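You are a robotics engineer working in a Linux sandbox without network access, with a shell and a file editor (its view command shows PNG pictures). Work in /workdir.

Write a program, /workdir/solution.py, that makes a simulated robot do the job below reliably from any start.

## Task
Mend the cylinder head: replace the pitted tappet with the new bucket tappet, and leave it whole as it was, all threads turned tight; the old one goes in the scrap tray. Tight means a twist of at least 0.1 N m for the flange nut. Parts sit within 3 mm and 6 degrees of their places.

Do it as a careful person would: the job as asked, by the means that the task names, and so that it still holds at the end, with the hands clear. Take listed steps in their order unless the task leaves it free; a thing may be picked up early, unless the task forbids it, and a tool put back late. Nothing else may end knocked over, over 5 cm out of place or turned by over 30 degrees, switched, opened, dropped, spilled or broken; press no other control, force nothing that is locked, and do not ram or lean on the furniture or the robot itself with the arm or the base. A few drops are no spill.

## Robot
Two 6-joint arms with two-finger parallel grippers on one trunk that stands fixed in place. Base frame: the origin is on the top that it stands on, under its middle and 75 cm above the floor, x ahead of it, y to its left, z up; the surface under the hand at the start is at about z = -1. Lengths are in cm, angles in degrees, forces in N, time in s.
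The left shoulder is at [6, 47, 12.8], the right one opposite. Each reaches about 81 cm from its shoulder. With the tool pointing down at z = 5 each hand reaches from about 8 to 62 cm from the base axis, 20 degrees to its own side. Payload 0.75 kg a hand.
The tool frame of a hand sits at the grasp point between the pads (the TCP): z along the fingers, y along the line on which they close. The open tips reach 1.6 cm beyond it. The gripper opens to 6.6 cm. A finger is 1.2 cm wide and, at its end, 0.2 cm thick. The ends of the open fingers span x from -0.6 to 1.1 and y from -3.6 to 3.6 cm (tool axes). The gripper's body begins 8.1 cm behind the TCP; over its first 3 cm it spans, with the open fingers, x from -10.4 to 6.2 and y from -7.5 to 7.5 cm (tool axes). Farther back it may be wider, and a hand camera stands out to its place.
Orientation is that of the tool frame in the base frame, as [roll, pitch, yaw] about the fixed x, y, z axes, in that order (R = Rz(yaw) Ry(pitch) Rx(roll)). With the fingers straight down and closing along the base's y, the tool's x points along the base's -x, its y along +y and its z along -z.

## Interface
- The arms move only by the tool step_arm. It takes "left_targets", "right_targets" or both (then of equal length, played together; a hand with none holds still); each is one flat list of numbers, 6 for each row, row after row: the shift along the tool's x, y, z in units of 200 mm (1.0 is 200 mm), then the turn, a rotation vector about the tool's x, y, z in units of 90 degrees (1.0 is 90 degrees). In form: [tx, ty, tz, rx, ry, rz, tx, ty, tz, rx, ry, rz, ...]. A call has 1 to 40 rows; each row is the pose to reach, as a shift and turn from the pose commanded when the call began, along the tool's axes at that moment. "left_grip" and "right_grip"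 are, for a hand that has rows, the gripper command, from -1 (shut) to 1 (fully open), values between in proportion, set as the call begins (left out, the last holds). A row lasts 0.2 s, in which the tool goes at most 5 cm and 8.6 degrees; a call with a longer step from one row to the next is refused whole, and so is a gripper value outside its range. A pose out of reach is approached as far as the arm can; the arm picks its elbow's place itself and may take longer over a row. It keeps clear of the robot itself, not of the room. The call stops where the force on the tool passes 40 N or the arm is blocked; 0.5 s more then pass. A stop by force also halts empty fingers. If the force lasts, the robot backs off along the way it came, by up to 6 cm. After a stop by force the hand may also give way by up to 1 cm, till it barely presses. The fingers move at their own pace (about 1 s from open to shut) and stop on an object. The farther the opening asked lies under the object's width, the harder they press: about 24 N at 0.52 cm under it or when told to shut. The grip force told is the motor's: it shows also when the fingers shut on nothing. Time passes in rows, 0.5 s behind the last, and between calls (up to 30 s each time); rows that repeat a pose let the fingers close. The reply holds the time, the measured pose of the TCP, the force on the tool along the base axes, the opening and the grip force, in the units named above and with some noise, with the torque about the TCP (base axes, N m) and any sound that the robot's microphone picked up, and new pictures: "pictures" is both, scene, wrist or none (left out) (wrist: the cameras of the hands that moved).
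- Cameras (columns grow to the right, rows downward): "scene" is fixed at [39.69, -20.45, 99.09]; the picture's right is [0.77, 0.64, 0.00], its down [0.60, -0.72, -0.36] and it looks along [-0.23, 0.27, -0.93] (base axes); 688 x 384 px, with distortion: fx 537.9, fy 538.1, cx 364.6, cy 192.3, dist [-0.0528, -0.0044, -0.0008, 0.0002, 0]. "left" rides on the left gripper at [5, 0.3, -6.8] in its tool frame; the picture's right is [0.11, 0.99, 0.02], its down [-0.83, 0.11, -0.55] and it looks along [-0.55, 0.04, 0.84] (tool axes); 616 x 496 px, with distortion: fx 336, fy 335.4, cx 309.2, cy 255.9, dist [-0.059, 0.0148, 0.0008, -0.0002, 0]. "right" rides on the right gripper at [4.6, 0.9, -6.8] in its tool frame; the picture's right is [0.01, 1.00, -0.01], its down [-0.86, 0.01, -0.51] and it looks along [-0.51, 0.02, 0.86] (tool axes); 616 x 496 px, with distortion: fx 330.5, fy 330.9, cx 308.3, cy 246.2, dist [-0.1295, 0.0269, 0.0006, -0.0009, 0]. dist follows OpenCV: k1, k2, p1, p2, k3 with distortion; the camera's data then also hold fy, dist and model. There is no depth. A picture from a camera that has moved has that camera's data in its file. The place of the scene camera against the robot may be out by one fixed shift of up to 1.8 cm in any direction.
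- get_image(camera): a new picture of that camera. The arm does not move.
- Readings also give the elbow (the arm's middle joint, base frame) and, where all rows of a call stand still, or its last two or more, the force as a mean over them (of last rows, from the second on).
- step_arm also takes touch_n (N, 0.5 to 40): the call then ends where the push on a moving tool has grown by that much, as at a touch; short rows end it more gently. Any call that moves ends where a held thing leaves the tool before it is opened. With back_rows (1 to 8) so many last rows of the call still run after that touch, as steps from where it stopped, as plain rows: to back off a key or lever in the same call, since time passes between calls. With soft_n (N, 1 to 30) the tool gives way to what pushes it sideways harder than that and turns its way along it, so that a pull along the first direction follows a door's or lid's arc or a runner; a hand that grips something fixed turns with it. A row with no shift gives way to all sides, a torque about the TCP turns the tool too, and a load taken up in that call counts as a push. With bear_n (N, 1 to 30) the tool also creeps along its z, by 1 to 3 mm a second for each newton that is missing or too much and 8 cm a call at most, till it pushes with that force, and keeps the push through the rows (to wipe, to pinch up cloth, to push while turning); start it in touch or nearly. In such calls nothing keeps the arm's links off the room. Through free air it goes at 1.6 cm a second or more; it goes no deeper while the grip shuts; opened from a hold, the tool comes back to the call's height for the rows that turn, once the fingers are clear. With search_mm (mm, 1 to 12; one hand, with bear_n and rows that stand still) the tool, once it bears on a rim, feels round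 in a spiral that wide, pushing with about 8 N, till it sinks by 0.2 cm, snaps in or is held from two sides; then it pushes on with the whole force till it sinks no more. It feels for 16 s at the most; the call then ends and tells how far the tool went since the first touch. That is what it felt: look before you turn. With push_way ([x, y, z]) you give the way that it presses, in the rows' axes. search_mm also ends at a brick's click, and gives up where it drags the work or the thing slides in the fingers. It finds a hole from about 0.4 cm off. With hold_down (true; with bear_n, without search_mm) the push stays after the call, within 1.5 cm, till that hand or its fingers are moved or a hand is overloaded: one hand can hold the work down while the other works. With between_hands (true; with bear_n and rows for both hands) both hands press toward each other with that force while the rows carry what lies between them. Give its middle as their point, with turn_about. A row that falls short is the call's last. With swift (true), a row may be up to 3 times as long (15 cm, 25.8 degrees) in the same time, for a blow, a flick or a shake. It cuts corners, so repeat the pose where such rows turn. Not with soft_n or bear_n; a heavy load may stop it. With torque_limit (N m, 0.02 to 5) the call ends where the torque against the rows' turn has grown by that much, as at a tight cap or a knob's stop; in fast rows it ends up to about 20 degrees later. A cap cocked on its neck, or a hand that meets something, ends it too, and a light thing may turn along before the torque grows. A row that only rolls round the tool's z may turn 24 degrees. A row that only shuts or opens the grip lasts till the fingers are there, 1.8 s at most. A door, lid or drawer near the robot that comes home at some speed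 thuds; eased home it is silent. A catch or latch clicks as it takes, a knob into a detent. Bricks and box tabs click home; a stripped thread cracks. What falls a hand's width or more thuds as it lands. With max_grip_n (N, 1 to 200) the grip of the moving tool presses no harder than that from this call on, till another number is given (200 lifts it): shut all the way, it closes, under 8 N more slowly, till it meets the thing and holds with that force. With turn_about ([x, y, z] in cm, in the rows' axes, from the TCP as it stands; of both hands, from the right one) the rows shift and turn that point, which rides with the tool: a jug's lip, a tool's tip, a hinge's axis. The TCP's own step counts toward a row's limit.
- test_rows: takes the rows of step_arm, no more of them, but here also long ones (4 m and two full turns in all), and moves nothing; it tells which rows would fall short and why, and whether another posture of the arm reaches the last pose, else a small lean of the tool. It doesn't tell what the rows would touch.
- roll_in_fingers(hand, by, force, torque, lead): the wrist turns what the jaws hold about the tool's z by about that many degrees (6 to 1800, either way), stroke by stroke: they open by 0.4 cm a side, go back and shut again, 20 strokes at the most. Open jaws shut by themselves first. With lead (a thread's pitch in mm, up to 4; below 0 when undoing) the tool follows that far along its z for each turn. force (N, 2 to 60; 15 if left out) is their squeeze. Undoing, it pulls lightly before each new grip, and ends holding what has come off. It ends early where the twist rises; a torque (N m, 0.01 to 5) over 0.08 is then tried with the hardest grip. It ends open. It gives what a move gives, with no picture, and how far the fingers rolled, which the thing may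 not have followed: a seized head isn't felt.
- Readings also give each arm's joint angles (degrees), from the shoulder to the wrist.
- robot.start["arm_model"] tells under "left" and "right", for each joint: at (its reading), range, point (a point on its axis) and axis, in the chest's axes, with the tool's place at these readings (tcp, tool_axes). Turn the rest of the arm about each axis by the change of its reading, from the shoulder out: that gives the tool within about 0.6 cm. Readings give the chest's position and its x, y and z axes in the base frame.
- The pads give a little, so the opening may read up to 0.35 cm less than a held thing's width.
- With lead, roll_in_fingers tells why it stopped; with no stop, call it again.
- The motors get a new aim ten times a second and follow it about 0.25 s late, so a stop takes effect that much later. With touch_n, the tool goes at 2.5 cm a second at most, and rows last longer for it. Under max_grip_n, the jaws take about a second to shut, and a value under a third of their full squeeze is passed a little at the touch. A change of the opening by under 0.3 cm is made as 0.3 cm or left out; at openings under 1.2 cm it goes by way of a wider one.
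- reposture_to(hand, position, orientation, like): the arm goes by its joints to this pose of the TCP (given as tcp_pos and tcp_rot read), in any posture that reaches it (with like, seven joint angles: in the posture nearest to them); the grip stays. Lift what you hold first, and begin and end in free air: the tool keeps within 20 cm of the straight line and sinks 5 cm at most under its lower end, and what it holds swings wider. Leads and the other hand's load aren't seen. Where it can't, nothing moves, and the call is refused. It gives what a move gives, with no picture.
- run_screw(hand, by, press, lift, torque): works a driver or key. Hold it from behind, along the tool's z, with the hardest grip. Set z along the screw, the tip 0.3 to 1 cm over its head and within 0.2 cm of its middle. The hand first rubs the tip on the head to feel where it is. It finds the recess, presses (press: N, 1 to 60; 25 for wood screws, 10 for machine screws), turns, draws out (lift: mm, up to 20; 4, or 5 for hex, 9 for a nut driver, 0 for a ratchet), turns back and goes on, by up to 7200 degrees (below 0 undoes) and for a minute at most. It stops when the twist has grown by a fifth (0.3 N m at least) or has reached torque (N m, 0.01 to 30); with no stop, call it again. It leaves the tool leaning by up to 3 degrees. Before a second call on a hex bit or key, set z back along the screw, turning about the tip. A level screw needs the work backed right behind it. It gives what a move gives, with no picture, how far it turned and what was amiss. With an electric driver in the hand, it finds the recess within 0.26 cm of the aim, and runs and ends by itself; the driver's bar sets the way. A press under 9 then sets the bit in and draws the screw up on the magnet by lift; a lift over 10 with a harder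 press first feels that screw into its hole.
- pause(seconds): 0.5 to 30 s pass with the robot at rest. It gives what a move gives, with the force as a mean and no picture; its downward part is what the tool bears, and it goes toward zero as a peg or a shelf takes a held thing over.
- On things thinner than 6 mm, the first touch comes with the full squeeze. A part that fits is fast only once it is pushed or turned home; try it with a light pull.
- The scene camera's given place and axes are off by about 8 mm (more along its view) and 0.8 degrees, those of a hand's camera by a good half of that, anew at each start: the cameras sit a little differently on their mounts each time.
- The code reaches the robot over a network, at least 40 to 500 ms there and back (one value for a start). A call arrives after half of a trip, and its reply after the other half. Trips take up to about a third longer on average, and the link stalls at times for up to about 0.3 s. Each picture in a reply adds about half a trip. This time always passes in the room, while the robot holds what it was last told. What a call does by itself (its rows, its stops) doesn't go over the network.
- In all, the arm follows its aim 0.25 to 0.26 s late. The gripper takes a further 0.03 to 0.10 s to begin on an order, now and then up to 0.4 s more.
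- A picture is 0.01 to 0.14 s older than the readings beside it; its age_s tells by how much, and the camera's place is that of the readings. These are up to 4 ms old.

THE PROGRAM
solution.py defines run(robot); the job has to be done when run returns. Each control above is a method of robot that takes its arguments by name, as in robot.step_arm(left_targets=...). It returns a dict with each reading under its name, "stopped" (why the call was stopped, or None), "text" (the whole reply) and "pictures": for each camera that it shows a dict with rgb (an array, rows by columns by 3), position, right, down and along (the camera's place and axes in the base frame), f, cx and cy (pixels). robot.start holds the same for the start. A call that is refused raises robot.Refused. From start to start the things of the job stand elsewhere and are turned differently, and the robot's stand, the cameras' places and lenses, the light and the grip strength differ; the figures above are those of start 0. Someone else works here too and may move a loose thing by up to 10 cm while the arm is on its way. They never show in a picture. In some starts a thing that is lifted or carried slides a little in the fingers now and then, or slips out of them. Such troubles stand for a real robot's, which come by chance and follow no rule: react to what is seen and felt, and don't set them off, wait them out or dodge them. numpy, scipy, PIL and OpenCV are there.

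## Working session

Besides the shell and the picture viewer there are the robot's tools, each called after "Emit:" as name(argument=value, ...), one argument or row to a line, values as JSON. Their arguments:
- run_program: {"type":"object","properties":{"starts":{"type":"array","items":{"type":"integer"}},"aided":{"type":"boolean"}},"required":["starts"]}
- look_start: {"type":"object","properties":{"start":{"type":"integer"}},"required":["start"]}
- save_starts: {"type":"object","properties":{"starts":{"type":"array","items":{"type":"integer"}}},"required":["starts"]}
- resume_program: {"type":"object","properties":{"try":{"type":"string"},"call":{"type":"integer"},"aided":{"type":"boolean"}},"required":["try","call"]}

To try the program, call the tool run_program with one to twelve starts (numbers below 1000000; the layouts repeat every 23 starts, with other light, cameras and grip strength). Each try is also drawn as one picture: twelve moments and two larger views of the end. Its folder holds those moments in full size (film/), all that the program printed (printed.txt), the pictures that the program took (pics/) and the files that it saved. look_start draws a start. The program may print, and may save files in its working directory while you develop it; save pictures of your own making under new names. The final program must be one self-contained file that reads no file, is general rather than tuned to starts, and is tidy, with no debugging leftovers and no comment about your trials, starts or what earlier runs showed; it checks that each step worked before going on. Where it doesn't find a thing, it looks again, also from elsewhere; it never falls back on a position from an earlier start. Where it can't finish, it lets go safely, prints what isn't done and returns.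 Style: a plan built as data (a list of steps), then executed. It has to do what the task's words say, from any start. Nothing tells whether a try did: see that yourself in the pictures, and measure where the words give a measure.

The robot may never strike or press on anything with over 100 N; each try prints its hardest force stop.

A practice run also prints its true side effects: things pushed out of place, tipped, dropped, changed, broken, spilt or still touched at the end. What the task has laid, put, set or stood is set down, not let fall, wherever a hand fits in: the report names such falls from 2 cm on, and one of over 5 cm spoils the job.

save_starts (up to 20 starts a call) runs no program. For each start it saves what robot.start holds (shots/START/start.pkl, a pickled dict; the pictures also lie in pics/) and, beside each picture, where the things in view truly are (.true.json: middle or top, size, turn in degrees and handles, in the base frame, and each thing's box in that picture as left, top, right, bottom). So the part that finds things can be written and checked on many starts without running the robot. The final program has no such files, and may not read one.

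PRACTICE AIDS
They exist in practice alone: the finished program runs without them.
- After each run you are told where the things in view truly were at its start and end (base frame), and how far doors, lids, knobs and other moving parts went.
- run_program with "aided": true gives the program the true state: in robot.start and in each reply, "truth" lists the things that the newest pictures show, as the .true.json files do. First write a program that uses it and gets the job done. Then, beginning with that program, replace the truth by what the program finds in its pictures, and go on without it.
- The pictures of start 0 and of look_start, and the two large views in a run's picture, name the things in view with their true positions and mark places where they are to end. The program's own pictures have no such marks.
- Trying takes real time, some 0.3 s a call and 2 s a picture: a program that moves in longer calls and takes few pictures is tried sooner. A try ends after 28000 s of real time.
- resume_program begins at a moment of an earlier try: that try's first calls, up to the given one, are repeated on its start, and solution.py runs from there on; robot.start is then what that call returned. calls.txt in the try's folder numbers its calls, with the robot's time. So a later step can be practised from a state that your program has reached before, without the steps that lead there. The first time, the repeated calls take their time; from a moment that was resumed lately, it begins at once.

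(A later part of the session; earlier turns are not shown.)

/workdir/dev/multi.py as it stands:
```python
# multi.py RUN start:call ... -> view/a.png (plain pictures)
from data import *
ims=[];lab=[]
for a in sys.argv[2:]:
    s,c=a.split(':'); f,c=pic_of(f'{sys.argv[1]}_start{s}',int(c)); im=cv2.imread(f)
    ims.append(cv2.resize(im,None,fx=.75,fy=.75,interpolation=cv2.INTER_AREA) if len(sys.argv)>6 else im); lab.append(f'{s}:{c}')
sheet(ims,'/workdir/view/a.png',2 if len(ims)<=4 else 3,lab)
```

Emit:
run_program(
  starts=[58,60,61,62,63,64,65,66,67,68],
  aided=true,
)

```text
start 58: the program ran to its end; ended at 1539 s after 581 calls; force stops 0; side effects: none; picture: runs/028_start58/film.png
truly, at the start (base frame, cm): bucket tappet middle [14.8, -7.3, 9.0], turned 102.0 degrees; bucket tappet middle [13.8, -2.5, 9.0], turned 102.0 degrees; bucket tappet middle [13.0, 1.2, 9.0], turned 102.0 degrees; bucket tappet middle [24.2, 0.3, 1.0], turned 62.0 degrees; bucket tappet middle [11.1, 9.8, 9.0], turned 102.0 degrees; camshaft middle [13.7, -2.2, 12.0], turned 102.0 degrees; cam bearing cap middle [14.3, -4.9, 12.8], turned 102.0 degrees; cam bearing cap middle [12.5, 3.7, 12.8], turned 102.0 degrees; flange nut middle [16.4, -4.4, 14.4], turned -3.0 degrees; flange nut middle [12.1, -5.4, 14.3], turned -133.0 degrees; flange nut middle [14.6, 4.1, 14.4], turned -14.0 degrees; flange nut middle [10.3, 3.2, 14.3], turned 102.0 degrees; pitted tappet middle [11.9, 6.1, 9.0], turned 102.0 degrees; scrap tray top [6.3, 27.1, 0.1], turned -98.0 degrees; camshaft rest middle [33.2, -30.7, 1.7], turned 68.0 degrees; red scrap tray middle [6.3, 27.1, 1.0], turned 82.0 degrees
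truly, at the end (base frame, cm): bucket tappet middle [15.6, -11.0, 9.0], turned 102.0 degrees; bucket tappet middle [14.8, -7.3, 9.0], turned 102.0 degrees; bucket tappet middle [13.8, -2.4, 9.0], turned 102.0 degrees; bucket tappet middle [13.0, 1.2, 9.0], turned 102.0 degrees; bucket tappet middle [15.5, 39.4, 1.2], turned 179.0 degrees; bucket tappet middle [11.1, 9.8, 9.0], turned 101.0 degrees; camshaft middle [13.7, -2.2, 12.0], turned 102.0 degrees; cam bearing cap middle [14.3, -4.9, 12.8], turned 104.0 degrees; cam bearing cap middle [12.5, 3.6, 12.8], turned 102.0 degrees; flange nut middle [-0.1, -14.7, 0.4], turned 57.0 degrees; flange nut middle [2.0, -20.8, 0.4], turned 46.0 degrees; flange nut middle [21.7, 19.1, 0.4], turned 166.0 degrees; flange nut middle [17.7, 23.0, 0.4], turned -79.0 degrees; pitted tappet middle [5.9, 27.0, 1.4], turned -141.0 degrees; scrap tray top [6.0, 27.2, 0.1], turned -99.0 degrees; camshaft rest middle [33.2, -30.7, 1.7], turned 68.0 degrees

start 60: the program ran to its end; ended at 3330 s after 560 calls; force stops 0; side effects: none; picture: runs/028_start60/film.png
truly, at the start (base frame, cm): bucket tappet middle [14.5, 4.6, 9.1], turned -90.0 degrees; bucket tappet middle [14.5, 0.9, 9.1], turned -90.0 degrees; bucket tappet middle [4.4, -26.4, 1.2], turned -151.0 degrees; bucket tappet middle [14.5, -7.8, 9.1], turned -90.0 degrees; bucket tappet middle [14.4, -12.8, 9.1], turned -90.0 degrees; camshaft middle [14.5, -4.4, 12.1], turned -90.0 degrees; cam bearing cap middle [14.5, -1.6, 12.9], turned -90.0 degrees; cam bearing cap middle [14.4, -10.3, 12.9], turned -90.0 degrees; flange nut middle [12.3, -1.6, 14.4], turned -90.0 degrees; flange nut middle [16.7, -1.6, 14.5], turned 116.0 degrees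; flange nut middle [12.3, -10.3, 14.5], turned 109.0 degrees; flange nut middle [16.6, -10.3, 14.4], turned -90.0 degrees; scrap tray top [15.1, -28.6, 0.3], turned -13.0 degrees; red scrap tray middle [15.1, -28.6, 1.2], turned 167.0 degrees; cylinder head leaflet middle [34.9, -5.6, 14.0], turned -90.0 degrees
truly, at the end (base frame, cm): bucket tappet middle [14.5, 4.6, 9.1], turned -90.0 degrees; bucket tappet middle [14.5, 0.9, 9.1], turned -90.0 degrees; bucket tappet middle [14.5, -4.1, 9.1], turned -147.0 degrees; bucket tappet middle [14.5, -7.8, 9.1], turned -90.0 degrees; bucket tappet middle [14.4, -12.8, 9.1], turned -90.0 degrees; bucket tappet middle [14.4, -16.6, 9.1], turned -90.0 degrees; camshaft middle [14.4, -7.0, 13.1], turned -92.0 degrees; cam bearing cap middle [40.4, -41.4, 0.8], turned -90.0 degrees; cam bearing cap middle [25.9, -50.2, 0.8], turned -90.0 degrees; flange nut middle [0.4, -21.1, 0.6], turned 0.0 degrees; flange nut middle [26.4, -39.3, 0.6], turned -64.0 degrees; flange nut middle [32.4, -39.2, 0.6], turned -72.0 degrees; flange nut middle [26.4, -45.4, 0.6], turned -26.0 degrees; pitted tappet middle [15.2, -28.5, 1.6], turned -35.0 degrees; scrap tray top [15.1, -28.4, 0.3], turned -13.0 degrees; red scrap tray middle [15.1, -28.4, 1.2], turned 167.0 degrees

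start 61: the program ran to its end; ended at 1770 s after 599 calls; force stops 1, the hardest at 45 N; side effects: none; picture: runs/028_start61/film.png
truly, at the start (base frame, cm): bucket tappet middle [15.7, -17.7, 8.2], turned 86.0 degrees; bucket tappet middle [16.0, -14.0, 8.2], turned 86.0 degrees; bucket tappet middle [16.3, -9.1, 8.2], turned 86.0 degrees; bucket tappet middle [28.6, 1.5, 0.4], turned 63.0 degrees; bucket tappet middle [16.9, -0.5, 8.2], turned 86.0 degrees; bucket tappet middle [17.2, 3.2, 8.2], turned 86.0 degrees; camshaft middle [16.3, -8.8, 11.2], turned 86.0 degrees; cam bearing cap middle [16.2, -11.5, 11.9], turned 86.0 degrees; cam bearing cap middle [16.8, -3.0, 11.9], turned 86.0 degrees; flange nut middle [18.3, -11.7, 13.4], turned 86.0 degrees; flange nut middle [14.0, -11.4, 13.4], turned 86.0 degrees; flange nut middle [18.9, -3.1, 13.6], turned -100.0 degrees; flange nut middle [14.6, -2.8, 13.6], turned -100.0 degrees; pitted tappet middle [16.6, -5.4, 8.2], turned 86.0 degrees; camshaft rest middle [22.7, -38.8, 1.1], turned 44.0 degrees; red scrap tray middle [15.1, 19.4, 0.3], turned -75.0 degrees
truly, at the end (base frame, cm):

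start 62: the program ran to its end; ended at 2823 s after 419 calls; force stops 0; side effects: none; picture: runs/028_start62/film.png
truly, at the start (base frame, cm): bucket tappet middle [17.5, 2.4, 8.2], turned -93.0 degrees; bucket tappet middle [17.0, -6.3, 8.2], turned -93.0 degrees; bucket tappet middle [4.7, -29.6, 0.3], turned -73.0 degrees; bucket tappet middle [16.4, -18.8, 8.2], turned -93.0 degrees; camshaft middle [17.0, -6.6, 11.2], turned -93.0 degrees; cam bearing cap middle [17.2, -3.9, 12.0], turned -93.0 degrees; cam bearing cap middle [16.7, -12.6, 12.0], turned -93.0 degrees; flange nut middle [15.0, -3.7, 13.5], turned -93.0 degrees; flange nut middle [19.3, -4.0, 13.7], turned -177.0 degrees; flange nut middle [14.6, -12.5, 13.5], turned -93.0 degrees; flange nut middle [18.9, -12.7, 13.5], turned -93.0 degrees; pitted tappet middle [16.6, -15.0, 8.2], turned -93.0 degrees; scrap tray top [20.6, -33.1, -0.6], turned -50.0 degrees; cylinder head leaflet middle [38.7, -21.7, 11.7], turned -88.0 degrees; red scrap tray middle [20.6, -33.1, 0.2], turned 130.0 degrees; shampoo bottle middle [33.3, 80.1, 5.1], turned -93.0 degrees
truly, at the end (base frame, cm): bucket tappet middle [17.5, 2.4, 8.2], turned -93.0 degrees; bucket tappet middle [17.3, -1.4, 8.2], turned -93.0 degrees; bucket tappet middle [17.0, -6.3, 8.2], turned -93.0 degrees; bucket tappet middle [16.9, -10.1, 8.2], turned -93.0 degrees; bucket tappet middle [4.7, -29.6, 0.3], turned -73.0 degrees; bucket tappet middle [16.4, -18.8, 8.2], turned -93.0 degrees; camshaft middle [43.5, -14.0, 0.6], turned -112.0 degrees; cam bearing cap middle [29.7, -59.3, -0.1], turned -93.0 degrees; cam bearing cap middle [35.6, -63.5, -0.1], turned -63.0 degrees; flange nut middle [3.8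, -23.0, -0.4], turned -153.0 degrees; flange nut middle [27.7, -53.3, -0.4], turned 4.0 degrees; flange nut middle [1.7, -14.9, -0.4], turned -94.0 degrees; flange nut middle [33.8, -53.3, -0.4], turned -34.0 degrees; pitted tappet middle [16.6, -15.0, 8.2], turned -93.0 degrees; scrap tray top [20.6, -33.1, -0.6], turned -50.0 degrees; red scrap tray middle [20.6, -33.1, 0.2], turned 130.0 degrees

start 63: the program ran to its end; ended at 1560 s after 569 calls; force stops 0; side effects: none; picture: runs/028_start63/film.png
truly, at the start (base frame, cm): bucket tappet middle [12.9, -16.7, 8.4], turned 87.0 degrees; bucket tappet middle [13.1, -13.1, 8.4], turned 87.0 degrees; bucket tappet middle [16.0, 29.7, 0.9], turned -119.0 degrees; bucket tappet middle [13.6, -4.8, 8.4], turned 87.0 degrees; bucket tappet middle [13.9, -0.1, 8.4], turned 87.0 degrees; camshaft middle [13.4, -8.1, 11.3], turned 87.0 degrees; cam bearing cap middle [13.2, -10.7, 12.0], turned 87.0 degrees; cam bearing cap middle [13.7, -2.4, 12.0], turned 87.0 degrees; flange nut middle [15.3, -10.9, 13.6], turned 67.0 degrees; flange nut middle [11.2, -10.6, 13.7], turned 109.0 degrees; flange nut middle [15.8, -2.6, 13.5], turned 87.0 degrees; flange nut middle [11.6, -2.3, 13.5], turned 87.0 degrees; scrap tray top [11.4, 16.6, 0.0], turned 133.0 degrees; camshaft rest middle [21.0, -37.4, 1.6], turned 36.0 degrees
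truly, at the end (base frame, cm): bucket tappet middle [12.9, -16.7, 8.4], turned 87.0 degrees; bucket tappet middle [13.1, -13.1, 8.4], turned 87.0 degrees; bucket tappet middle [13.4, -8.4, 8.4], turned -18.0 degrees; bucket tappet middle [13.6, -4.8, 8.4], turned 87.0 degrees; bucket tappet middle [13.9, -0.1, 8.4], turned 87.0 degrees; bucket tappet middle [14.1, 3.5, 8.4], turned 87.0 degrees; camshaft middle [13.4, -8.0, 11.3], turned 87.0 degrees; cam bearing cap middle [13.2, -10.7, 12.0], turned 87.0 degrees; cam bearing cap middle [13.7, -2.4, 12.0], turned 87.0 degrees; flange nut middle [24.8, -24.3, 0.2], turned 6.0 degrees; flange nut middle [0.5, -22.6, 0.2], turned 48.0 degrees; flange nut middle [31.1, -9.1, 0.2], turned 57.0 degrees; flange nut middle [20.9, -28.4, 0.2], turned 28.0 degrees; pitted tappet middle [11.7, 16.1, 1.2], turned 126.0 degrees; scrap tray top [11.5, 16.4, 0.0], turned 133.0 degrees; camshaft rest middle [21.0, -37.4, 1.6], turned 36.0 degrees

start 64: the program ran to its end; ended at 1405 s after 562 calls; force stops 0; side effects: none; picture: runs/028_start64/film.png
truly, at the start (base frame, cm): bucket tappet middle [14.4, -4.8, 8.7], turned 88.0 degrees; bucket tappet middle [14.6, -1.0, 8.7], turned 88.0 degrees; bucket tappet middle [31.3, 18.1, 0.7], turned 122.0 degrees; camshaft middle [14.4, -4.5, 11.7], turned 88.0 degrees; cam bearing cap middle [14.3, -7.2, 12.4], turned 88.0 degrees; cam bearing cap middle [14.7, 1.5, 12.4], turned 88.0 degrees; flange nut middle [16.5, -7.3, 14.0], turned 88.0 degrees; flange nut middle [12.2, -7.2, 14.1], turned 14.0 degrees; flange nut middle [16.9, 1.4, 14.0], turned 88.0 degrees; flange nut middle [12.5, 1.6, 14.0], turned 88.0 degrees; pitted tappet middle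 [14.9, 7.7, 8.7], turned 88.0 degrees; scrap tray top [17.9, 27.5, -0.2], turned -82.0 degrees; red scrap tray middle [17.9, 27.5, 0.7], turned 98.0 degrees; camshaft rest middle [29.3, -35.4, 1.4], turned 80.0 degrees
truly, at the end (base frame, cm): bucket tappet middle [14.1, -13.5, 8.7], turned 88.0 degrees; bucket tappet middle [14.2, -9.7, 8.7], turned 88.0 degrees; bucket tappet middle [14.4, -4.8, 8.7], turned 88.0 degrees; bucket tappet middle [14.6, -1.0, 8.7], turned 88.0 degrees; bucket tappet middle [14.8, 4.0, 8.7], turned 88.0 degrees; bucket tappet middle [14.9, 7.7, 8.7], turned -163.0 degrees; camshaft middle [14.4, -4.3, 11.7], turned 88.0 degrees; cam bearing cap middle [14.3, -7.2, 12.4], turned 88.0 degrees; cam bearing cap middle [14.6, 1.5, 12.4], turned 88.0 degrees; flange nut middle [25.6, -23.1, 0.1], turned 147.0 degrees; flange nut middle [-2.5, -14.8, 0.1], turned -167.0 degrees; flange nut middle [25.9, 16.9, 0.1], turned 148.0 degrees; flange nut middle [-0.4, 14.9, 0.1], turned 118.0 degrees; pitted tappet middle [18.0, 27.4, 1.1], turned -136.0 degrees; scrap tray top [17.9, 27.4, -0.2], turned -81.0 degrees; camshaft rest middle [29.3, -35.4, 1.4], turned 80.0 degrees

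start 65: the program ran to its end; ended at 1586 s after 562 calls; force stops 0; side effects: ch pitted was dropped, not set down; picture: runs/028_start65/film.png
truly, at the start (base frame, cm): bucket tappet middle [14.5, 4.9, 8.0], turned -80.0 degrees; bucket tappet middle [15.1, 1.4, 8.0], turned -80.0 degrees; bucket tappet middle [16.5, -6.6, 8.0], turned -80.0 degrees; bucket tappet middle [3.4, -13.2, 0.6], turned -173.0 degrees; camshaft middle [15.9, -3.4, 10.8], turned -80.0 degrees; cam bearing cap middle [15.5, -0.9, 11.5], turned -80.0 degrees; cam bearing cap middle [16.9, -8.9, 11.5], turned -80.0 degrees; flange nut middle [13.5, -1.2, 13.0], turned -80.0 degrees; flange nut middle [17.5, -0.5, 13.2], turned -132.0 degrees; flange nut middle [14.8, -9.3, 13.1], turned -72.0 degrees; flange nut middle [18.9, -8.6, 13.0], turned -80.0 degrees; pitted tappet middle [17.3, -11.2, 8.0], turned -80.0 degrees; scrap tray top [11.0, -27.0, -0.2], turned -56.0 degrees; cylinder head leaflet middle [46.9, -12.9, 12.4], turned -93.0 degrees; red scrap tray middle [11.0, -27.0, 0.6], turned 124.0 degrees
truly, at the end (base frame, cm): bucket tappet middle [14.5, 4.9, 8.0], turned -80.0 degrees; bucket tappet middle [15.1, 1.4, 8.0], turned -80.0 degrees; bucket tappet middle [15.9, -3.2, 8.0], turned -80.0 degrees; bucket tappet middle [16.5, -6.6, 8.0], turned -80.0 degrees; bucket tappet middle [17.3, -11.2, 8.0], turned 139.0 degrees; bucket tappet middle [17.8, -14.7, 8.0], turned -80.0 degrees; camshaft middle [15.9, -3.4, 10.8], turned -80.0 degrees; cam bearing cap middle [15.5, -0.8, 11.6], turned -80.0 degrees; cam bearing cap middle [16.9, -8.9, 11.6], turned -80.0 degrees; flange nut middle [9.6, -9.2, 0.1], turned -169.0 degrees; flange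 nut middle [23.6, 4.9, 0.0], turned 126.0 degrees; flange nut middle [23.5, -27.1, 0.0], turned 106.0 degrees; flange nut middle [27.5, -25.0, 0.0], turned 99.0 degrees; pitted tappet middle [10.8, -26.8, 1.0], turned 116.0 degrees; scrap tray top [11.0, -27.0, -0.2], turned -56.0 degrees; red scrap tray middle [11.0, -27.0, 0.6], turned 124.0 degrees

start 66: the program ran to its end; ended at 1624 s after 562 calls; force stops 0; side effects: none; picture: runs/028_start66/film.png
truly, at the start (base frame, cm): bucket tappet middle [8.6, -32.9, 0.4], turned 56.0 degrees; bucket tappet middle [15.4, 1.0, 8.3], turned -82.0 degrees; bucket tappet middle [16.2, -3.9, 8.3], turned -82.0 degrees; bucket tappet middle [16.7, -7.6, 8.3], turned -82.0 degrees; bucket tappet middle [17.4, -12.5, 8.3], turned -82.0 degrees; bucket tappet middle [17.9, -16.2, 8.3], turned -82.0 degrees; camshaft middle [16.2, -4.2, 11.3], turned -82.0 degrees; cam bearing cap middle [15.8, -1.4, 12.1], turned -82.0 degrees; cam bearing cap middle [17.0, -10.1, 12.1], turned -82.0 degrees; flange nut middle [13.6, -1.7, 13.6], turned -82.0 degrees; flange nut middle [18.0, -1.1, 13.6], turned -82.0 degrees; flange nut middle [14.9, -10.4, 13.8], turned 61.0 degrees; flange nut middle [19.2, -9.7, 13.6], turned -82.0 degrees; pitted tappet middle [14.9, 4.8, 8.3], turned -82.0 degrees; scrap tray top [21.2, -26.8, -0.5], turned -90.0 degrees; red scrap tray middle [21.2, -26.8, 0.3], turned 90.0 degrees
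truly, at the end (base frame, cm): bucket tappet middle [14.9, 4.7, 8.3], turned -125.0 degrees; bucket tappet middle [15.4, 1.0, 8.3], turned -82.0 degrees; bucket tappet middle [16.2, -3.9, 8.3], turned -82.0 degrees; bucket tappet middle [16.7, -7.6, 8.3], turned -82.0 degrees; bucket tappet middle [17.4, -12.5, 8.3], turned -82.0 degrees; bucket tappet middle [17.9, -16.3, 8.3], turned -82.0 degrees; camshaft middle [16.2, -4.2, 11.3], turned -82.0 degrees; cam bearing cap middle [15.8, -1.5, 12.1], turned -82.0 degrees; cam bearing cap middle [17.0, -10.0, 12.1], turned -82.0 degrees; flange nut middle [10.1, -27.1, -0.2], turned 128.0 degrees; flange nut middle [30.0, -35.1, -0.2], turned 105.0 degrees; flange nut middle [6.2, -25.0, -0.2], turned 122.0 degrees; flange nut middle [26.0, -39.0, -0.2], turned 97.0 degrees; pitted tappet middle [21.1, -27.1, 0.8], turned -16.0 degrees; scrap tray top [21.2, -26.7, -0.5], turned -90.0 degrees; red scrap tray middle [21.2, -26.7, 0.3], turned 90.0 degrees

start 67: the program ran to its end; ended at 1596 s after 571 calls; force stops 0; side effects: ch pitted was dropped, not set down; picture: runs/028_start67/film.png
truly, at the start (base frame, cm): bucket tappet middle [12.6, 9.7, 8.0], turned -86.0 degrees; bucket tappet middle [13.2, 1.5, 8.0], turned -86.0 degrees; bucket tappet middle [5.4, -24.3, 0.5], turned 38.0 degrees; bucket tappet middle [14.0, -10.3, 8.0], turned -86.0 degrees; camshaft middle [13.2, 1.2, 10.8], turned -86.0 degrees; cam bearing cap middle [13.0, 3.8, 11.5], turned -86.0 degrees; cam bearing cap middle [13.6, -4.4, 11.5], turned -86.0 degrees; flange nut middle [10.9, 3.7, 13.0], turned 128.0 degrees; flange nut middle [15.0, 4.0, 12.9], turned -86.0 degrees; flange nut middle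 [11.5, -4.5, 13.0], turned 37.0 degrees; flange nut middle [15.7, -4.2, 13.0], turned 27.0 degrees; pitted tappet middle [13.8, -6.7, 8.0], turned -86.0 degrees; scrap tray top [17.2, -23.9, -0.4], turned 85.0 degrees; red scrap tray middle [17.2, -23.9, 0.4], turned -95.0 degrees; cylinder head leaflet middle [39.3, 13.6, 12.9], turned -98.0 degrees
truly, at the end (base frame, cm): bucket tappet middle [12.6, 9.7, 8.0], turned -86.0 degrees; bucket tappet middle [12.8, 6.2, 8.0], turned -86.0 degrees; bucket tappet middle [13.2, 1.5, 8.0], turned -86.0 degrees; bucket tappet middle [13.4, -2.0, 8.0], turned -86.0 degrees; bucket tappet middle [13.8, -6.7, 8.0], turned 13.0 degrees; bucket tappet middle [14.0, -10.2, 8.0], turned -86.0 degrees; camshaft middle [13.2, 1.3, 10.8], turned -86.0 degrees; cam bearing cap middle [13.0, 3.8, 11.5], turned -86.0 degrees; cam bearing cap middle [13.6, -4.4, 11.5], turned -86.0 degrees; flange nut middle [-0.2, 14.8, -0.1], turned 68.0 degrees; flange nut middle [2.0, -19.2, -0.1], turned 127.0 degrees; flange nut middle [28.2, -27.0, -0.1], turned -28.0 degrees; pitted tappet middle [18.3, -24.4, 0.8], turned -83.0 degrees; scrap tray top [17.1, -23.9, -0.4], turned 85.0 degrees; red scrap tray middle [17.1, -23.9, 0.4], turned -95.0 degrees; cylinder head leaflet middle [39.3, 13.6, 12.9], turned -98.0 degrees

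start 68: the program ran to its end; ended at 1072 s after 354 calls; force stops 0; side effects: none; picture: runs/028_start68/film.png
truly, at the start (base frame, cm): bucket tappet middle [14.5, 2.4, 7.9], turned -97.0 degrees; bucket tappet middle [14.1, -1.1, 7.9], turned -97.0 degrees; bucket tappet middle [0.1, -23.9, 0.4], turned -27.0 degrees; bucket tappet middle [13.2, -9.3, 7.9], turned -97.0 degrees; bucket tappet middle [12.6, -13.9, 7.9], turned -97.0 degrees; camshaft middle [13.5, -6.0, 10.7], turned -97.0 degrees; cam bearing cap middle [13.8, -3.4, 11.5], turned -97.0 degrees; cam bearing cap middle [12.9, -11.6, 11.5], turned -97.0 degrees; flange nut middle [11.8, -3.2, 12.9], turned -97.0 degrees; flange nut middle [15.9, -3.7, 12.9], turned -97.0 degrees; flange nut middle [10.8, -11.4, 12.9], turned -97.0 degrees; flange nut middle [14.9, -11.9, 13.1], turned 146.0 degrees; pitted tappet middle [13.6, -5.8, 7.9], turned -97.0 degrees; scrap tray top [17.1, -31.8, -0.4], turned 61.0 degrees; red scrap tray middle [17.1, -31.8, 0.4], turned -119.0 degrees; shampoo bottle middle [35.6, 79.5, 4.6], turned -97.0 degrees
truly, at the end (base frame, cm): bucket tappet middle [14.5, 2.4, 7.9], turned -97.0 degrees; bucket tappet middle [14.1, -1.1, 7.9], turned -97.0 degrees; bucket tappet middle [0.1, -23.9, 0.4], turned -27.0 degrees; bucket tappet middle [13.2, -9.3, 7.9], turned -97.0 degrees; bucket tappet middle [12.6, -13.9, 7.9], turned -97.0 degrees; camshaft middle [13.5, -6.0, 10.7], turned -97.0 degrees; cam bearing cap middle [13.8, -3.4, 11.5], turned -97.0 degrees; cam bearing cap middle [12.9, -11.6, 11.5], turned -97.0 degrees; flange nut middle [28.5, -33.3, -0.2], turned 83.0 degrees; flange nut middle [15.9, -3.7, 12.9], turned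 -96.0 degrees; flange nut middle [10.1, -9.1, 8.8], turned -51.0 degrees; flange nut middle [15.0, -16.6, 8.7], turned 121.0 degrees; pitted tappet middle [13.6, -5.8, 7.9], turned -97.0 degrees; scrap tray top [17.1, -31.8, -0.4], turned 61.0 degrees; red scrap tray middle [17.1, -31.8, 0.4], turned -119.0 degrees; camshaft rest middle [2.6, 26.4, 1.1], turned -95.0 degrees
```

```bash
cd /workdir/dev && python3 drops.py 028 | cut -c1-150; grep -c CRASH ../runs/028_start*/trace.txt; grep "GAVE UP" ../runs/028_start*/trace.txt | cut -c9-200
```

```text
58 241 fourth nut rest None ok 0 23
58 307 camshaft rest (-1.7, 0.0, 2.7, 'tilt', 3, 'yaw', 0) ok 0 15
58 337 pitted tappet rest (6.7, 0.0, -0.2, 'tilt', 0, 'yaw', 1) ok 1 22
58 345 pitted tappet rest (6.8, -0.1, -0.2, 'tilt', 0, 'yaw', 0) ok 0 14
58 367 new tappet rest None ok 0 21
58 396 new tappet rest (37.9, -10.3, -7.8, 'tilt', 90, 'yaw', 77) FAIL does not get where it should 5 35
58 445 camshaft rest (-33.9, -1.6, -7.4, 'tilt', 7, 'yaw', -1) ok 0 27
58 485 camshaft rest (-1.6, 0.0, 2.7, 'tilt', 4, 'yaw', 0) ok 0 17
58 511 camshaft rest (-38.3, -2.5, -7.4, 'tilt', 7, 'yaw', 0) ok 0 25
58 561 second cap rest (20.5, 11.6, -8.4, 'tilt', 0, 'yaw', 87) ok 0 20
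60 224 fourth nut rest None ok 0 22
60 284 camshaft rest (-0.8, 0.1, 3.1, 'tilt', 130, 'yaw', 0) ok 2 58
60 337 camshaft rest (41.2, 28.9, -7.4, 'tilt', 7, 'yaw', -49) ok 0 5
60 383 new tappet rest (-1.6, -1.7, 1.3, 'tilt', 0, 'yaw', 56) ok 0 16
60 407 new tappet rest (12.4, -14.9, -7.8, 'tilt', 90, 'yaw', 65) ok 0 38
60 458 camshaft rest (41.2, 28.8, -7.4, 'tilt', 8, 'yaw', -49) ok 0 23
60 493 camshaft rest (1.0, -0.1, 3.7, 'tilt', 45, 'yaw', -2) FAIL e the camshaft was not found 5 65
61 126 second nut rest (-16.5, 9.0, -8.5, 'tilt', 180, 'yaw', 178) ok 0 32
61 255 first cap rest (-9.9, -16.7, -8.4, 'tilt', 90, 'yaw', -30) ok 0 34
61 300 second cap rest (-5.8, 17.9, -8.4, 'tilt', 90, 'yaw', 21) ok 0 16
61 327 camshaft rest (-1.4, -0.0, 2.8, 'tilt', 4, 'yaw', 0) ok 0 16
61 357 pitted tappet rest (1.9, 0.1, 1.0, 'tilt', 11, 'yaw', -11) ok 0 16
61 401 new tappet rest (-0.0, 22.1, -8.0, 'tilt', 180, 'yaw', -155) ok 0 12
61 424 new tappet rest (-3.6, 20.2, -8.0, 'tilt', 180, 'yaw', -174) ok 0 39
61 474 camshaft rest None ok 0 27
61 513 camshaft rest None ok 0 14
61 537 camshaft rest None ok 0 23
62 96 first nut rest None ok 0 18
62 353 camshaft rest (4.4, 26.4, -7.7, 'tilt', 124, 'yaw', -20) FAIL e the camshaft was not found 5 64
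63 207 third nut rest (-1.5, -18.3, -8.6, 'tilt', 0, 'yaw', -29) ok 0 3
63 305 first cap rest (-4.3, 0.0, 7.2, 'tilt', 0, 'yaw', 1) ok 0 14
63 339 camshaft rest (-1.7, -0.0, 2.8, 'tilt', 2, 'yaw', 1) ok 0 15
63 380 new tappet rest (38.8, -7.9, -7.9, 'tilt', 0, 'yaw', 165) ok 0 22
63 425 new tappet rest (-18.3, -2.9, -7.9, 'tilt', 0, 'yaw', -111) ok 0 18
63 455 camshaft rest (-17.2, 17.0, -7.4, 'tilt', 7, 'yaw', -15) ok 0 23
63 488 camshaft rest (-15.1, 16.1, -7.4, 'tilt', 7, 'yaw', -14) ok 0 5
63 500 camshaft rest (-15.2, 16.1, -7.4, 'tilt', 8, 'yaw', -14) ok 1 39
63 514 camshaft rest (-14.9, 16.9, -7.4, 'tilt', 7, 'yaw', -12) ok 0 25
64 313 camshaft rest (-1.5, 0.0, 2.8, 'tilt', 2, 'yaw', 0) ok 0 16
64 341 pitted tappet rest (10.4, 0.0, -0.2, 'tilt', 0, 'yaw', 3) ok 0 8
64 379 new tappet rest (10.4, 0.0, 2.5, 'tilt', 0, 'yaw', 96) ok 0 13
64 401 new tappet rest (18.9, 3.1, -8.0, 'tilt', 0, 'yaw', 131) ok 0 21
64 432 camshaft rest (-26.3, 4.6, -7.4, 'tilt', 8, 'yaw', 89) ok 0 26
64 469 camshaft rest (-1.6, 0.0, 2.8, 'tilt', 5, 'yaw', 0) ok 0 16
64 496 camshaft rest (-26.2, 4.6, -7.4, 'tilt', 7, 'yaw', 89) ok 0 27
65 92 first nut rest (3.3, -7.6, -8.5, 'tilt', 95, 'yaw', -88) FAIL ut is no longer where it was 5 25
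65 169 second nut rest (-8.8, 9.4, -8.6, 'tilt', 0, 'yaw', -153) ok 0 4
65 301 first cap rest (-4.3, -0.1, 7.3, 'tilt', 0, 'yaw', 1) ok 0 12
65 333 camshaft rest (-1.2, 0.0, 3.3, 'tilt', 3, 'yaw', 1) ok 0 15
65 361 pitted tappet rest (21.7, -9.4, -7.5, 'tilt', 0, 'yaw', -163) ok 0 3
65 397 new tappet rest None ok 0 20
65 427 camshaft rest (50.1, 17.7, -7.3, 'tilt', 2, 'yaw', -87) ok 0 25
65 479 camshaft rest (49.8, 18.3, -7.3, 'tilt', 7, 'yaw', -89) ok 0 25
65 512 first cap rest (33.5, 6.2, -8.4, 'tilt', 0, 'yaw', -85) ok 0 23
65 543 second cap rest (42.4, 7.2, -8.4, 'tilt', 0, 'yaw', 0) ok 0 19
66 296 new tappet rest (25.1, -11.4, -8.0, 'tilt', 0, 'yaw', 139) ok 1 43
66 350 new tappet rest (-9.0, 4.0, 1.5, 'tilt', 90, 'yaw', -91) ok 1 43
66 402 new tappet rest (-22.6, 6.1, -8.0, 'tilt', 0, 'yaw', -47) ok 0 23
66 437 camshaft rest (48.9, 17.0, -7.4, 'tilt', 7, 'yaw', -76) ok 0 24
66 473 camshaft rest (-1.6, 0.0, 2.8, 'tilt', 3, 'yaw', -1) ok 0 16
66 499 camshaft rest (47.8, 25.5, -7.4, 'tilt', 7, 'yaw', -66) ok 0 27
67 271 fourth nut rest (33.2, 13.2, -8.5, 'tilt', 100, 'yaw', -117) ok 0 31
67 339 camshaft rest (-1.6, 0.0, 2.8, 'tilt', 4, 'yaw', 1) ok 0 17
67 367 pitted tappet rest (25.4, 3.4, -7.6, 'tilt', 0, 'yaw', 4) ok 0 3
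67 379 new tappet rest (23.8, -13.3, -8.0, 'tilt', 0, 'yaw', 147) ok 0 20
67 407 new tappet rest (19.6, -5.1, -8.0, 'tilt', 180, 'yaw', 137) ok 0 3
67 457 camshaft rest (-1.5, 0.0, 2.8, 'tilt', 4, 'yaw', 1) ok 0 14
67 482 camshaft rest (31.9, 19.8, -7.4, 'tilt', 7, 'yaw', -29) ok 1 35
67 495 camshaft rest (32.6, 19.6, -7.4, 'tilt', 7, 'yaw', -20) ok 0 22
67 551 second cap rest (21.8, 15.5, -8.4, 'tilt', 0, 'yaw', 13) ok 0 20
68 222 third nut rest (2.0, -3.2, 0.7, 'tilt', 92, 'yaw', 45) FAIL does not get where it should 5 47
68 310 fourth nut rest (9.2, 2.8, 0.6, 'tilt', 0, 'yaw', -143) FAIL ut is no longer where it was 5 42
../runs/028_start58/trace.txt:0
../runs/028_start60/trace.txt:0
../runs/028_start61/trace.txt:0
../runs/028_start62/trace.txt:0
../runs/028_start63/trace.txt:0
../runs/028_start64/trace.txt:0
../runs/028_start65/trace.txt:0
../runs/028_start66/trace.txt:0
../runs/028_start67/trace.txt:0
../runs/028_start68/trace.txt:0
028_start58/trace.txt:[431] GAVE UP take the new tappet out the left hand does not get where it should
028_start60/trace.txt:[558] GAVE UP take the camshaft off and lay it aside the camshaft was not found
028_start61/trace.txt:[577] GAVE UP put the first bearing cap back the first bearing cap lies out of reach
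028_start62/trace.txt:[417] GAVE UP take the camshaft off and lay it aside the camshaft was not found
028_start65/trace.txt:[117] GAVE UP take the first nut off and lay it aside the first nut is no longer where it was
028_start68/trace.txt:[173] GAVE UP take the second nut off and lay it aside the fingers came off the second nut
028_start68/trace.txt:[269] GAVE UP take the third nut off and lay it aside the right hand does not get where it should
028_start68/trace.txt:[352] GAVE UP take the fourth nut off and lay it aside the fourth nut is no longer where it was
```

```bash
cd /workdir && cat dev/tr.sh dev/raw.sh; sh dev/tr.sh 028_start68 95 175 170 | grep -v "look\|route"
```

```text
#!/bin/sh
# tr.sh run from to
grep -v " look \|  tray \[" /workdir/runs/$1/trace.txt | awk -F'[][]' -v a=$2 -v b=$3 '$2>=a && $2<=b' | sed 's/  */ /g; s/\[ /[/g' | cut -c1-${4:-185}
#!/bin/sh
awk -v a=$2 -v b=$3 '$1>=a && $1<=b' /workdir/runs/$1/raw.txt | sed "s/step_arm //; s/'pictures': 'wrist'/pic/; s/; the commanded pose is now the measured one//; s/'stops so far[^']*'//; s/None \[\]//" | cut -c1-${4:-220}
[97] stroke True [0.61 0.07 -0.18] rise 0.02 turned 58.63 open 1.15 T -0.2 
[101] stroke False [-0.64 -0.83 0.09] rise 0.06 turned 119.93 open 0.0 T 0.05 and): the held thing left the tool;
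[104] TROUBLE the fingers came off the second nut
[104] STEP take the second nut off and lay it aside
[105] gauge second nut home [0.02 -0.03 -0.12] tilt 0.3 ERR [0.03 -0.04 0.09] -1 ttilt 0 score 0.78
[109] stroke True [0.7 0.04 -0.02] rise 0.02 turned 58.78 open 1.15 T -0.23 
[112] stroke False [-1.03 0.4 0.21] rise 0.06 turned 84.38 open 0.0 T 0.03 and): the held thing left the tool;
[115] TROUBLE the fingers came off the second nut
[115] STEP take the second nut off and lay it aside
[116] gauge second nut home [0.02 -0.02 -0.12] tilt 0.2 ERR [0.03 -0.03 0.1 ] -1 ttilt 0 score 0.77
[120] stroke True [0.58 0.13 -0.01] rise 0.02 turned 59.2 open 1.15 T -0.11 
[123] stroke False [-0.71 -0.75 0.08] rise 0.06 turned 119.26 open 0.0 T 0.0 and): the held thing left the tool;
[126] TROUBLE the fingers came off the second nut
[126] STEP take the second nut off and lay it aside
[127] gauge second nut home [0.01 -0.03 -0.1 ] tilt 0.2 ERR [0.04 -0.04 0.08] -1 ttilt 0 score 0.77
[135] stroke True [0.34 0.12 -0.04] rise 0.02 turned 59.26 open 1.15 T -0.14 
[139] stroke False [-0.07 -0.07 -0.1 ] rise 0.06 turned 119.71 open 1.15 T -0.07 
[141] stroke False [-0.07 -0.04 -0.13] rise 0.1 turned 119.61 open 1.15 T -0.08 
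[143] stroke False [-0.07 -0.04 -0.18] rise 0.15 turned 120.01 open 1.15 T -0.06 
[147] stroke False [-0.96 0.14 0.23] rise 0.19 turned 106.7 open 0.0 T 0.01 and): the held thing left the tool;
[150] TROUBLE the fingers came off the second nut
[150] STEP take the second nut off and lay it aside
[151] gauge second nut home [0.01 -0.02 -0.12] tilt 0.3 ERR [0.03 -0.03 0.1 ] -1 ttilt 0 score 0.73
[156] stroke True [0.53 0.09 -0.05] rise 0.02 turned 59.01 open 1.15 T -0.15 
[159] stroke False [-1.11 0.28 0.12] rise 0.06 turned 80.53 open 0.0 T 0.04 and): the held thing left the tool;
[162] TROUBLE the fingers came off the second nut
[162] STEP take the second nut off and lay it aside
[163] gauge second nut home [0.01 -0.03 -0.1 ] tilt 0.2 ERR [0.03 -0.04 0.07] -1 ttilt 0 score 0.77
[167] stroke True [0.55 0.1 0.1 ] rise 0.02 turned 59.3 open 1.15 T -0.08 
[170] stroke False [-0.59 -0.85 0.02] rise 0.06 turned 119.2 open 0.0 T 0.03 and): the held thing left the tool;
[173] TROUBLE the fingers came off the second nut
[173] GAVE UP take the second nut off and lay it aside the fingers came off the second nut
[174] STEP take the third nut off and lay it aside
[175] gauge third nut home [0.02 -0.04 -0.12] tilt 0.4 ERR [-0. -0. 0.1] 0 ttilt 0 score 0.76
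```

```bash
cd /workdir && sh dev/raw.sh 028_start68 88 147 200; sh dev/tr.sh 028_start68 30 95 170 | grep -v "look\|route" | head -20; cd dev; python3 multi.py 028 68:105 68:104
```

```text
88 right {'right_grip': -0.24} 237.5 [28.66, -33.11, 1.17] [-177.1, -0.4, -125.5] [3.8, 0.8, 2.3] [-0.31, 0.27, 0.05] 2.53 0.0 
89 right {pic} 239.4 [28.62, -33.1, 4.79] [-176.7, 0.0, -125.2] [-1.1, 0.4, -10.0] [0.18, -0.34, 0.01] 2.53 0.1 
90 right {'right_grip': -0.24, pic} 246.7 [16.43, -3.05, 16.13] [176.7, 2.6, 111.7] [-2.5, -17.4, -4.5] [0.08, 0.03, 0.01] 2.53 0.1 
91 right {} 248.0 [16.17, -2.83, 15.19] [176.6, 1.7, 110.3] [3.1, 14.9, 4.9] [-0.4, 0.0, 0.01] 2.53 0.1 
92 right {} 249.2 [16.05, -2.91, 15.06] [176.9, 1.7, 110.5] [4.3, 17.2, 3.7] [-0.2, -0.06, 0.04] 2.53 0.1 
93 right {} 250.3 [15.95, -3.14, 15.27] [176.8, 1.6, 110.7] [3.8, 15.2, 0.8] [-0.16, 0.1, -0.05] 2.53 0.1 
94 right {} 251.4 [15.99, -3.09, 15.52] [176.8, 1.5, 110.7] [-0.8, -6.1, -7.7] [0.4, -0.04, -0.03] 2.53 0.2 
95 right {} 253.4 [16.01, -2.92, 14.34] [176.3, 0.7, 111.0] [2.8, 13.5, 3.7] [-0.32, 0.14, -0.05] 2.53 0.0 
96 right {} 254.5 [16.14, -3.31, 13.94] [176.5, 1.4, 111.0] [1.4, 15.1, 4.1] [-0.2, 0.11, -0.04] 2.53 0.1 
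97 right {'right_grip': -1.0} 257.6 [16.78, -3.16, 13.9] [178.4, 4.4, 169.5] [6.6, 15.0, 0.3] [-0.29, 0.15, -0.2] 1.15 22.5 
98 right {'right_grip': -0.24} 259.3 [16.4, -3.44, 13.81] [176.4, 1.6, 112.9] [2.6, 12.4, 0.7] [0.04, -0.04, 0.02] 2.55 0.0 
99 right {} 260.4 [15.74, -3.34, 13.95] [177.0, 1.7, 110.6] [-2.2, -17.9, -4.8] [0.34, -0.16, 0.06] 2.55 0.1 
100 right {} 261.6 [16.06, -3.05, 14.11] [176.5, 1.0, 110.5] [-3.2, -12.9, -3.2] [-0.36, 0.08, -0.06] 2.55 0.1 
101 right {'right_grip': -1.0} 264.7 [15.38, -3.88, 14.15] [-176.4, 0.1, -129.3] [-1.1, -3.9, -3.0] [0.35, -0.14, 0.05] 0.0 15.5 stopped in row 7 (right hand): the held thing left the tool ['stopped i
102 right {} 265.8 [15.38, -3.9, 14.15] [-176.4, 0.1, -129.4] [-1.1, -5.2, -1.7] [0.33, -0.14, 0.06] 0.0 15.7 
103 right {'right_grip': -0.24} 267.1 [15.43, -3.88, 14.16] [-176.4, 0.3, -129.9] [2.0, 3.4, 2.7] [-0.32, 0.16, 0.0] 2.51 0.1 
104 right {pic} 269.0 [15.43, -3.81, 17.35] [-176.3, 0.3, -130.3] [0.3, -2.0, -8.7] [0.31, -0.08, 0.05] 2.51 0.1 
105 right {'right_grip': -0.24, pic} 275.3 [16.16, -3.1, 16.39] [176.7, 2.1, 111.5] [-0.2, -1.0, 0.9] [-0.06, 0.09, 0.01] 2.51 0.0 
106 right {} 276.6 [16.02, -2.99, 15.54] [176.6, 1.5, 110.4] [2.5, 11.6, 5.6] [-0.38, -0.04, 0.04] 2.51 0.1 
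107 right {} 278.5 [16.02, -3.03, 14.11] [176.5, 1.0, 110.5] [1.2, 9.8, 5.2] [-0.35, 0.01, -0.02] 2.51 0.1 
108 right {} 279.6 [16.16, -3.23, 14.02] [176.7, 1.3, 111.0] [0.7, 6.9, 2.6] [0.33, -0.15, 0.02] 2.51 0.0 
109 right {'right_grip': -1.0} 282.9 [16.88, -3.2, 14.06] [178.9, 4.2, 169.6] [3.9, 3.6, -0.3] [-0.25, -0.07, -0.23] 1.15 22.2 
110 right {'right_grip': -0.24} 284.6 [16.34, -3.46, 14.04] [177.0, 1.9, 112.6] [-1.1, -0.9, -0.1] [-0.08, -0.03, 0.04] 2.55 0.0 
111 right {} 285.8 [15.85, -3.08, 14.15] [176.5, 1.1, 110.5] [-0.6, -10.1, -4.4] [-0.4, 0.09, 0.0] 2.55 0.1 
112 right {'right_grip': -1.0} 288.4 [14.97, -2.64, 14.28] [179.9, 3.2, -164.8] [2.0, 9.8, 4.4] [-0.38, -0.01, 0.03] 0.0 15.2 stopped in row 6 (right hand): the held thing left the tool ['stopped in r
113 right {} 289.5 [14.97, -2.64, 14.28] [179.9, 3.1, -164.8] [2.0, 10.7, 5.0] [-0.36, -0.04, 0.04] 0.0 15.5 
114 right {'right_grip': -0.24} 290.8 [14.89, -2.61, 14.31] [179.9, 3.4, -165.0] [-1.2, -2.3, -2.0] [0.41, 0.04, 0.03] 2.51 0.2 
115 right {pic} 292.7 [14.93, -2.77, 17.44] [-179.7, 3.3, -165.5] [-1.3, -1.3, -8.4] [0.41, -0.04, 0.04] 2.51 0.0 
116 right {'right_grip': -0.24, pic} 297.6 [16.16, -2.94, 16.83] [176.4, 1.4, 111.7] [0.6, 2.6, 2.7] [-0.16, 0.11, 0.03] 2.51 0.1 
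117 right {} 298.9 [16.0, -2.99, 15.57] [176.3, 1.2, 111.6] [2.4, 7.7, 6.1] [-0.39, -0.02, 0.03] 2.51 0.0 
118 right {} 300.8 [15.98, -3.04, 14.04] [176.9, 1.4, 111.3] [-1.0, 4.3, 6.7] [-0.42, 0.0, -0.05] 2.51 0.2 
119 right {} 301.9 [16.12, -3.23, 14.0] [176.9, 2.0, 111.8] [-1.1, -4.0, -3.0] [0.4, 0.01, -0.03] 2.51 0.0 
120 right {'right_grip': -1.0} 305.0 [16.75, -3.11, 14.08] [179.8, 4.3, 171.1] [1.1, -7.2, -3.0] [0.31, -0.21, -0.11] 1.15 21.4 
121 right {'right_grip': -0.24} 306.7 [16.38, -3.36, 14.07] [177.1, 2.6, 113.5] [1.2, 2.9, 2.1] [-0.32, 0.14, -0.05] 2.53 0.0 
122 right {} 307.8 [15.84, -3.07, 14.05] [177.0, 2.0, 111.3] [-1.7, -10.8, -4.1] [-0.32, -0.03, 0.0] 2.53 0.0 
123 right {'right_grip': -1.0} 310.8 [15.3, -3.81, 14.15] [-176.2, -0.7, -129.0] [-0.5, -5.0, -3.6] [0.37, -0.16, 0.0] 0.0 15.6 stopped in row 7 (right hand): the held thing left the tool ['stopped in
124 right {} 311.9 [15.29, -3.83, 14.15] [-176.2, -0.7, -129.0] [-1.3, -6.7, -3.3] [0.35, -0.12, -0.01] 0.0 15.2 
125 right {'right_grip': -0.24} 313.2 [15.35, -3.82, 14.15] [-176.1, -0.6, -129.0] [1.4, 3.5, 1.1] [-0.38, 0.12, -0.01] 2.51 0.0 
126 right {pic} 315.1 [15.31, -3.82, 17.35] [-175.8, -0.8, -129.6] [-0.2, 0.1, -8.4] [0.32, -0.07, 0.03] 2.51 0.0 
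127 right {'right_grip': -0.24, pic} 321.4 [16.16, -2.91, 16.82] [176.2, 1.1, 112.0] [2.2, 12.2, 3.2] [-0.25, 0.1, 0.02] 2.51 0.0 
128 right {} 322.7 [16.09, -2.89, 15.67] [176.2, 0.6, 111.5] [3.5, 13.3, 4.7] [-0.41, -0.01, 0.03] 2.51 0.1 
129 right {} 323.8 [16.11, -3.1, 15.39] [176.3, 1.1, 111.4] [3.7, 12.1, 2.5] [-0.04, 0.08, 0.01] 2.51 0.0 
130 right {} 324.9 [15.94, -3.15, 15.37] [176.6, 1.2, 111.4] [-1.4, -6.7, -6.7] [0.39, -0.11, 0.08] 2.51 0.0 
131 right {} 326.1 [16.08, -3.06, 15.46] [176.0, 1.2, 111.3] [0.5, -3.4, -5.3] [-0.34, 0.15, -0.04] 2.51 0.0 
132 right {} 328.0 [15.94, -2.89, 14.06] [176.5, 1.0, 111.4] [1.5, 3.2, 6.1] [-0.41, 0.12, -0.08] 2.51 0.1 
133 right {} 329.1 [15.98, -3.34, 14.04] [177.2, 2.1, 111.9] [-2.2, -6.1, -1.7] [0.37, -0.01, 0.0] 2.51 0.1 
134 right {} 330.2 [16.17, -3.26, 14.05] [176.9, 1.9, 111.7] [-0.6, -2.8, 1.2] [-0.36, 0.13, -0.05] 2.51 0.0 
135 right {'right_grip': -1.0} 333.5 [16.5, -3.12, 14.03] [179.4, 3.7, 170.9] [-0.1, -5.7, -0.3] [-0.22, 0.06, -0.14] 1.15 22.0 
136 right {'right_grip': -0.24} 335.2 [16.4, -3.2, 14.01] [176.8, 1.7, 112.8] [-0.3, -7.0, -2.6] [0.27, -0.09, 0.05] 2.46 0.0 
137 right {} 336.3 [15.89, -2.91, 14.31] [176.5, 1.4, 111.1] [0.1, -3.4, -0.3] [-0.28, 0.14, 0.03] 2.46 0.0 
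138 right {} 337.4 [15.89, -3.14, 14.03] [176.7, 1.8, 111.6] [1.8, 7.6, 6.2] [-0.4, 0.04, -0.03] 2.46 0.0 
139 right {'right_grip': -1.0} 340.1 [15.92, -3.13, 13.98] [-177.3, 1.9, -128.6] [-1.9, -3.7, 0.6] [0.35, 0.05, -0.07] 1.15 21.6 
140 right {'right_grip': -0.24} 342.5 [15.98, -3.17, 13.96] [177.0, 1.7, 112.7] [0.3, 5.8, 4.1] [-0.17, 0.11, 0.0] 2.53 0.0 
141 right {'right_grip': -1.0} 345.0 [15.92, -3.1, 13.99] [-177.2, 1.9, -128.7] [0.5, 3.0, 2.5] [-0.07, 0.07, -0.08] 1.15 21.5 
142 right {'right_grip': -0.24} 347.3 [15.94, -3.15, 13.99] [177.1, 1.7, 113.4] [-1.7, -5.8, -1.5] [0.3, -0.14, -0.01] 2.53 0.1 
143 right {'right_grip': -1.0} 349.6 [15.92, -3.1, 13.98] [-177.2, 1.9, -128.3] [-0.3, 4.1, 2.1] [0.07, 0.06, -0.06] 1.15 21.4 
144 right {'right_grip': -0.24} 351.9 [16.01, -3.22, 13.9] [176.9, 1.9, 113.3] [0.7, 4.0, 2.4] [-0.25, 0.0, 0.02] 2.53 0.0 
145 right {} 353.0 [15.94, -3.19, 13.94] [177.0, 1.6, 111.2] [-2.3, -12.1, -5.9] [0.37, -0.14, 0.04] 2.53 0.2 
146 right {} 354.1 [16.02, -3.05, 14.24] [176.8, 1.5, 111.3] [-3.3, -13.5, -5.9] [0.37, 0.0, -0.04] 2.53 0.0 
147 right {'right_grip': -1.0} 356.9 [15.03, -2.91, 14.42] [-178.1, 1.9, -141.7] [0.9, 7.5, 3.5] [-0.38, -0.02, 0.01] 0.0 15.6 stopped in row 7 (right hand): the held thing left the tool ['stopped in 
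[30] recognise new tappet at [-0.27 -23.69 0.45] tilt 0.0 ERR [-0.04 0.07 0.06] ttilt 0 scores [(0, 0.92), (90, 0.36), (90, 0.36)]
[31] verdict new tappet at [-0.29 -23.69 0.53] tilt 0.0 ERR [-0.05 0.01 0. ] ttilt 0 scores [(0, 65, 0.8), (90, -14, 0.33), (90, -14, 0.34)]
[31] STEP take the first nut off and lay it aside
[32] gauge first nut home [0.01 -0.03 -0.11] tilt 0.4 ERR [0.01 -0.04 0.09] 0 ttilt 0 score 0.75
[36] stroke True [0.11 0.12 -0.06] rise 0.02 turned 59.29 open 1.15 T -0.15 
[40] stroke False [-0.1 -0.02 -0.01] rise 0.06 turned 119.4 open 1.15 T 0.02 
[44] stroke False [-0.2 -0.17 0.14] rise 0.1 turned 119.38 open 1.15 T -0.07 
[47] stroke False [-0.03 0.06 -0.09] rise 0.15 turned 118.42 open 1.15 T -0.08 
[49] stroke False [0. 0.08 -0.1 ] rise 0.19 turned 120.21 open 1.15 T -0.04 
[51] stroke False [0.03 0.15 -0.11] rise 0.23 turned 120.41 open 1.15 T -0.05 
[54] stroke False [0.04 0.14 0.13] rise 0.27 turned 118.65 open 1.15 T -0.05 
[56] stroke False [0.03 0.13 0.12] rise 0.31 turned 119.86 open 1.15 T -0.07 
[58] stroke False [0.03 0.1 0.15] rise 0.35 turned 119.77 open 1.15 T -0.04 
[60] stroke False [-0.02 0.06 0.21] rise 0.4 turned 120.5 open 1.15 T -0.02 
[63] stroke False [-0.04 0.03 -0.02] rise 0.44 turned 118.87 open 1.15 T -0.01 
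[65] stroke False [-0.03 0.1 -0.09] rise 0.48 turned 120.37 open 1.15 T -0.03 
[67] stroke False [-0. 0.09 -0.1 ] rise 0.52 turned 119.47 open 1.15 T -0.03 
[69] stroke False [-0.02 0.07 -0.11] rise 0.56 turned 119.97 open 1.15 T -0.06 
[71] stroke False [0.01 0.12 -0.13] rise 0.6 turned 120.07 open 1.15 T -0.08 
[73] stroke False [0.04 0.12 -0.16] rise 0.65 turned 119.77 open 1.15 T -0.07 
```

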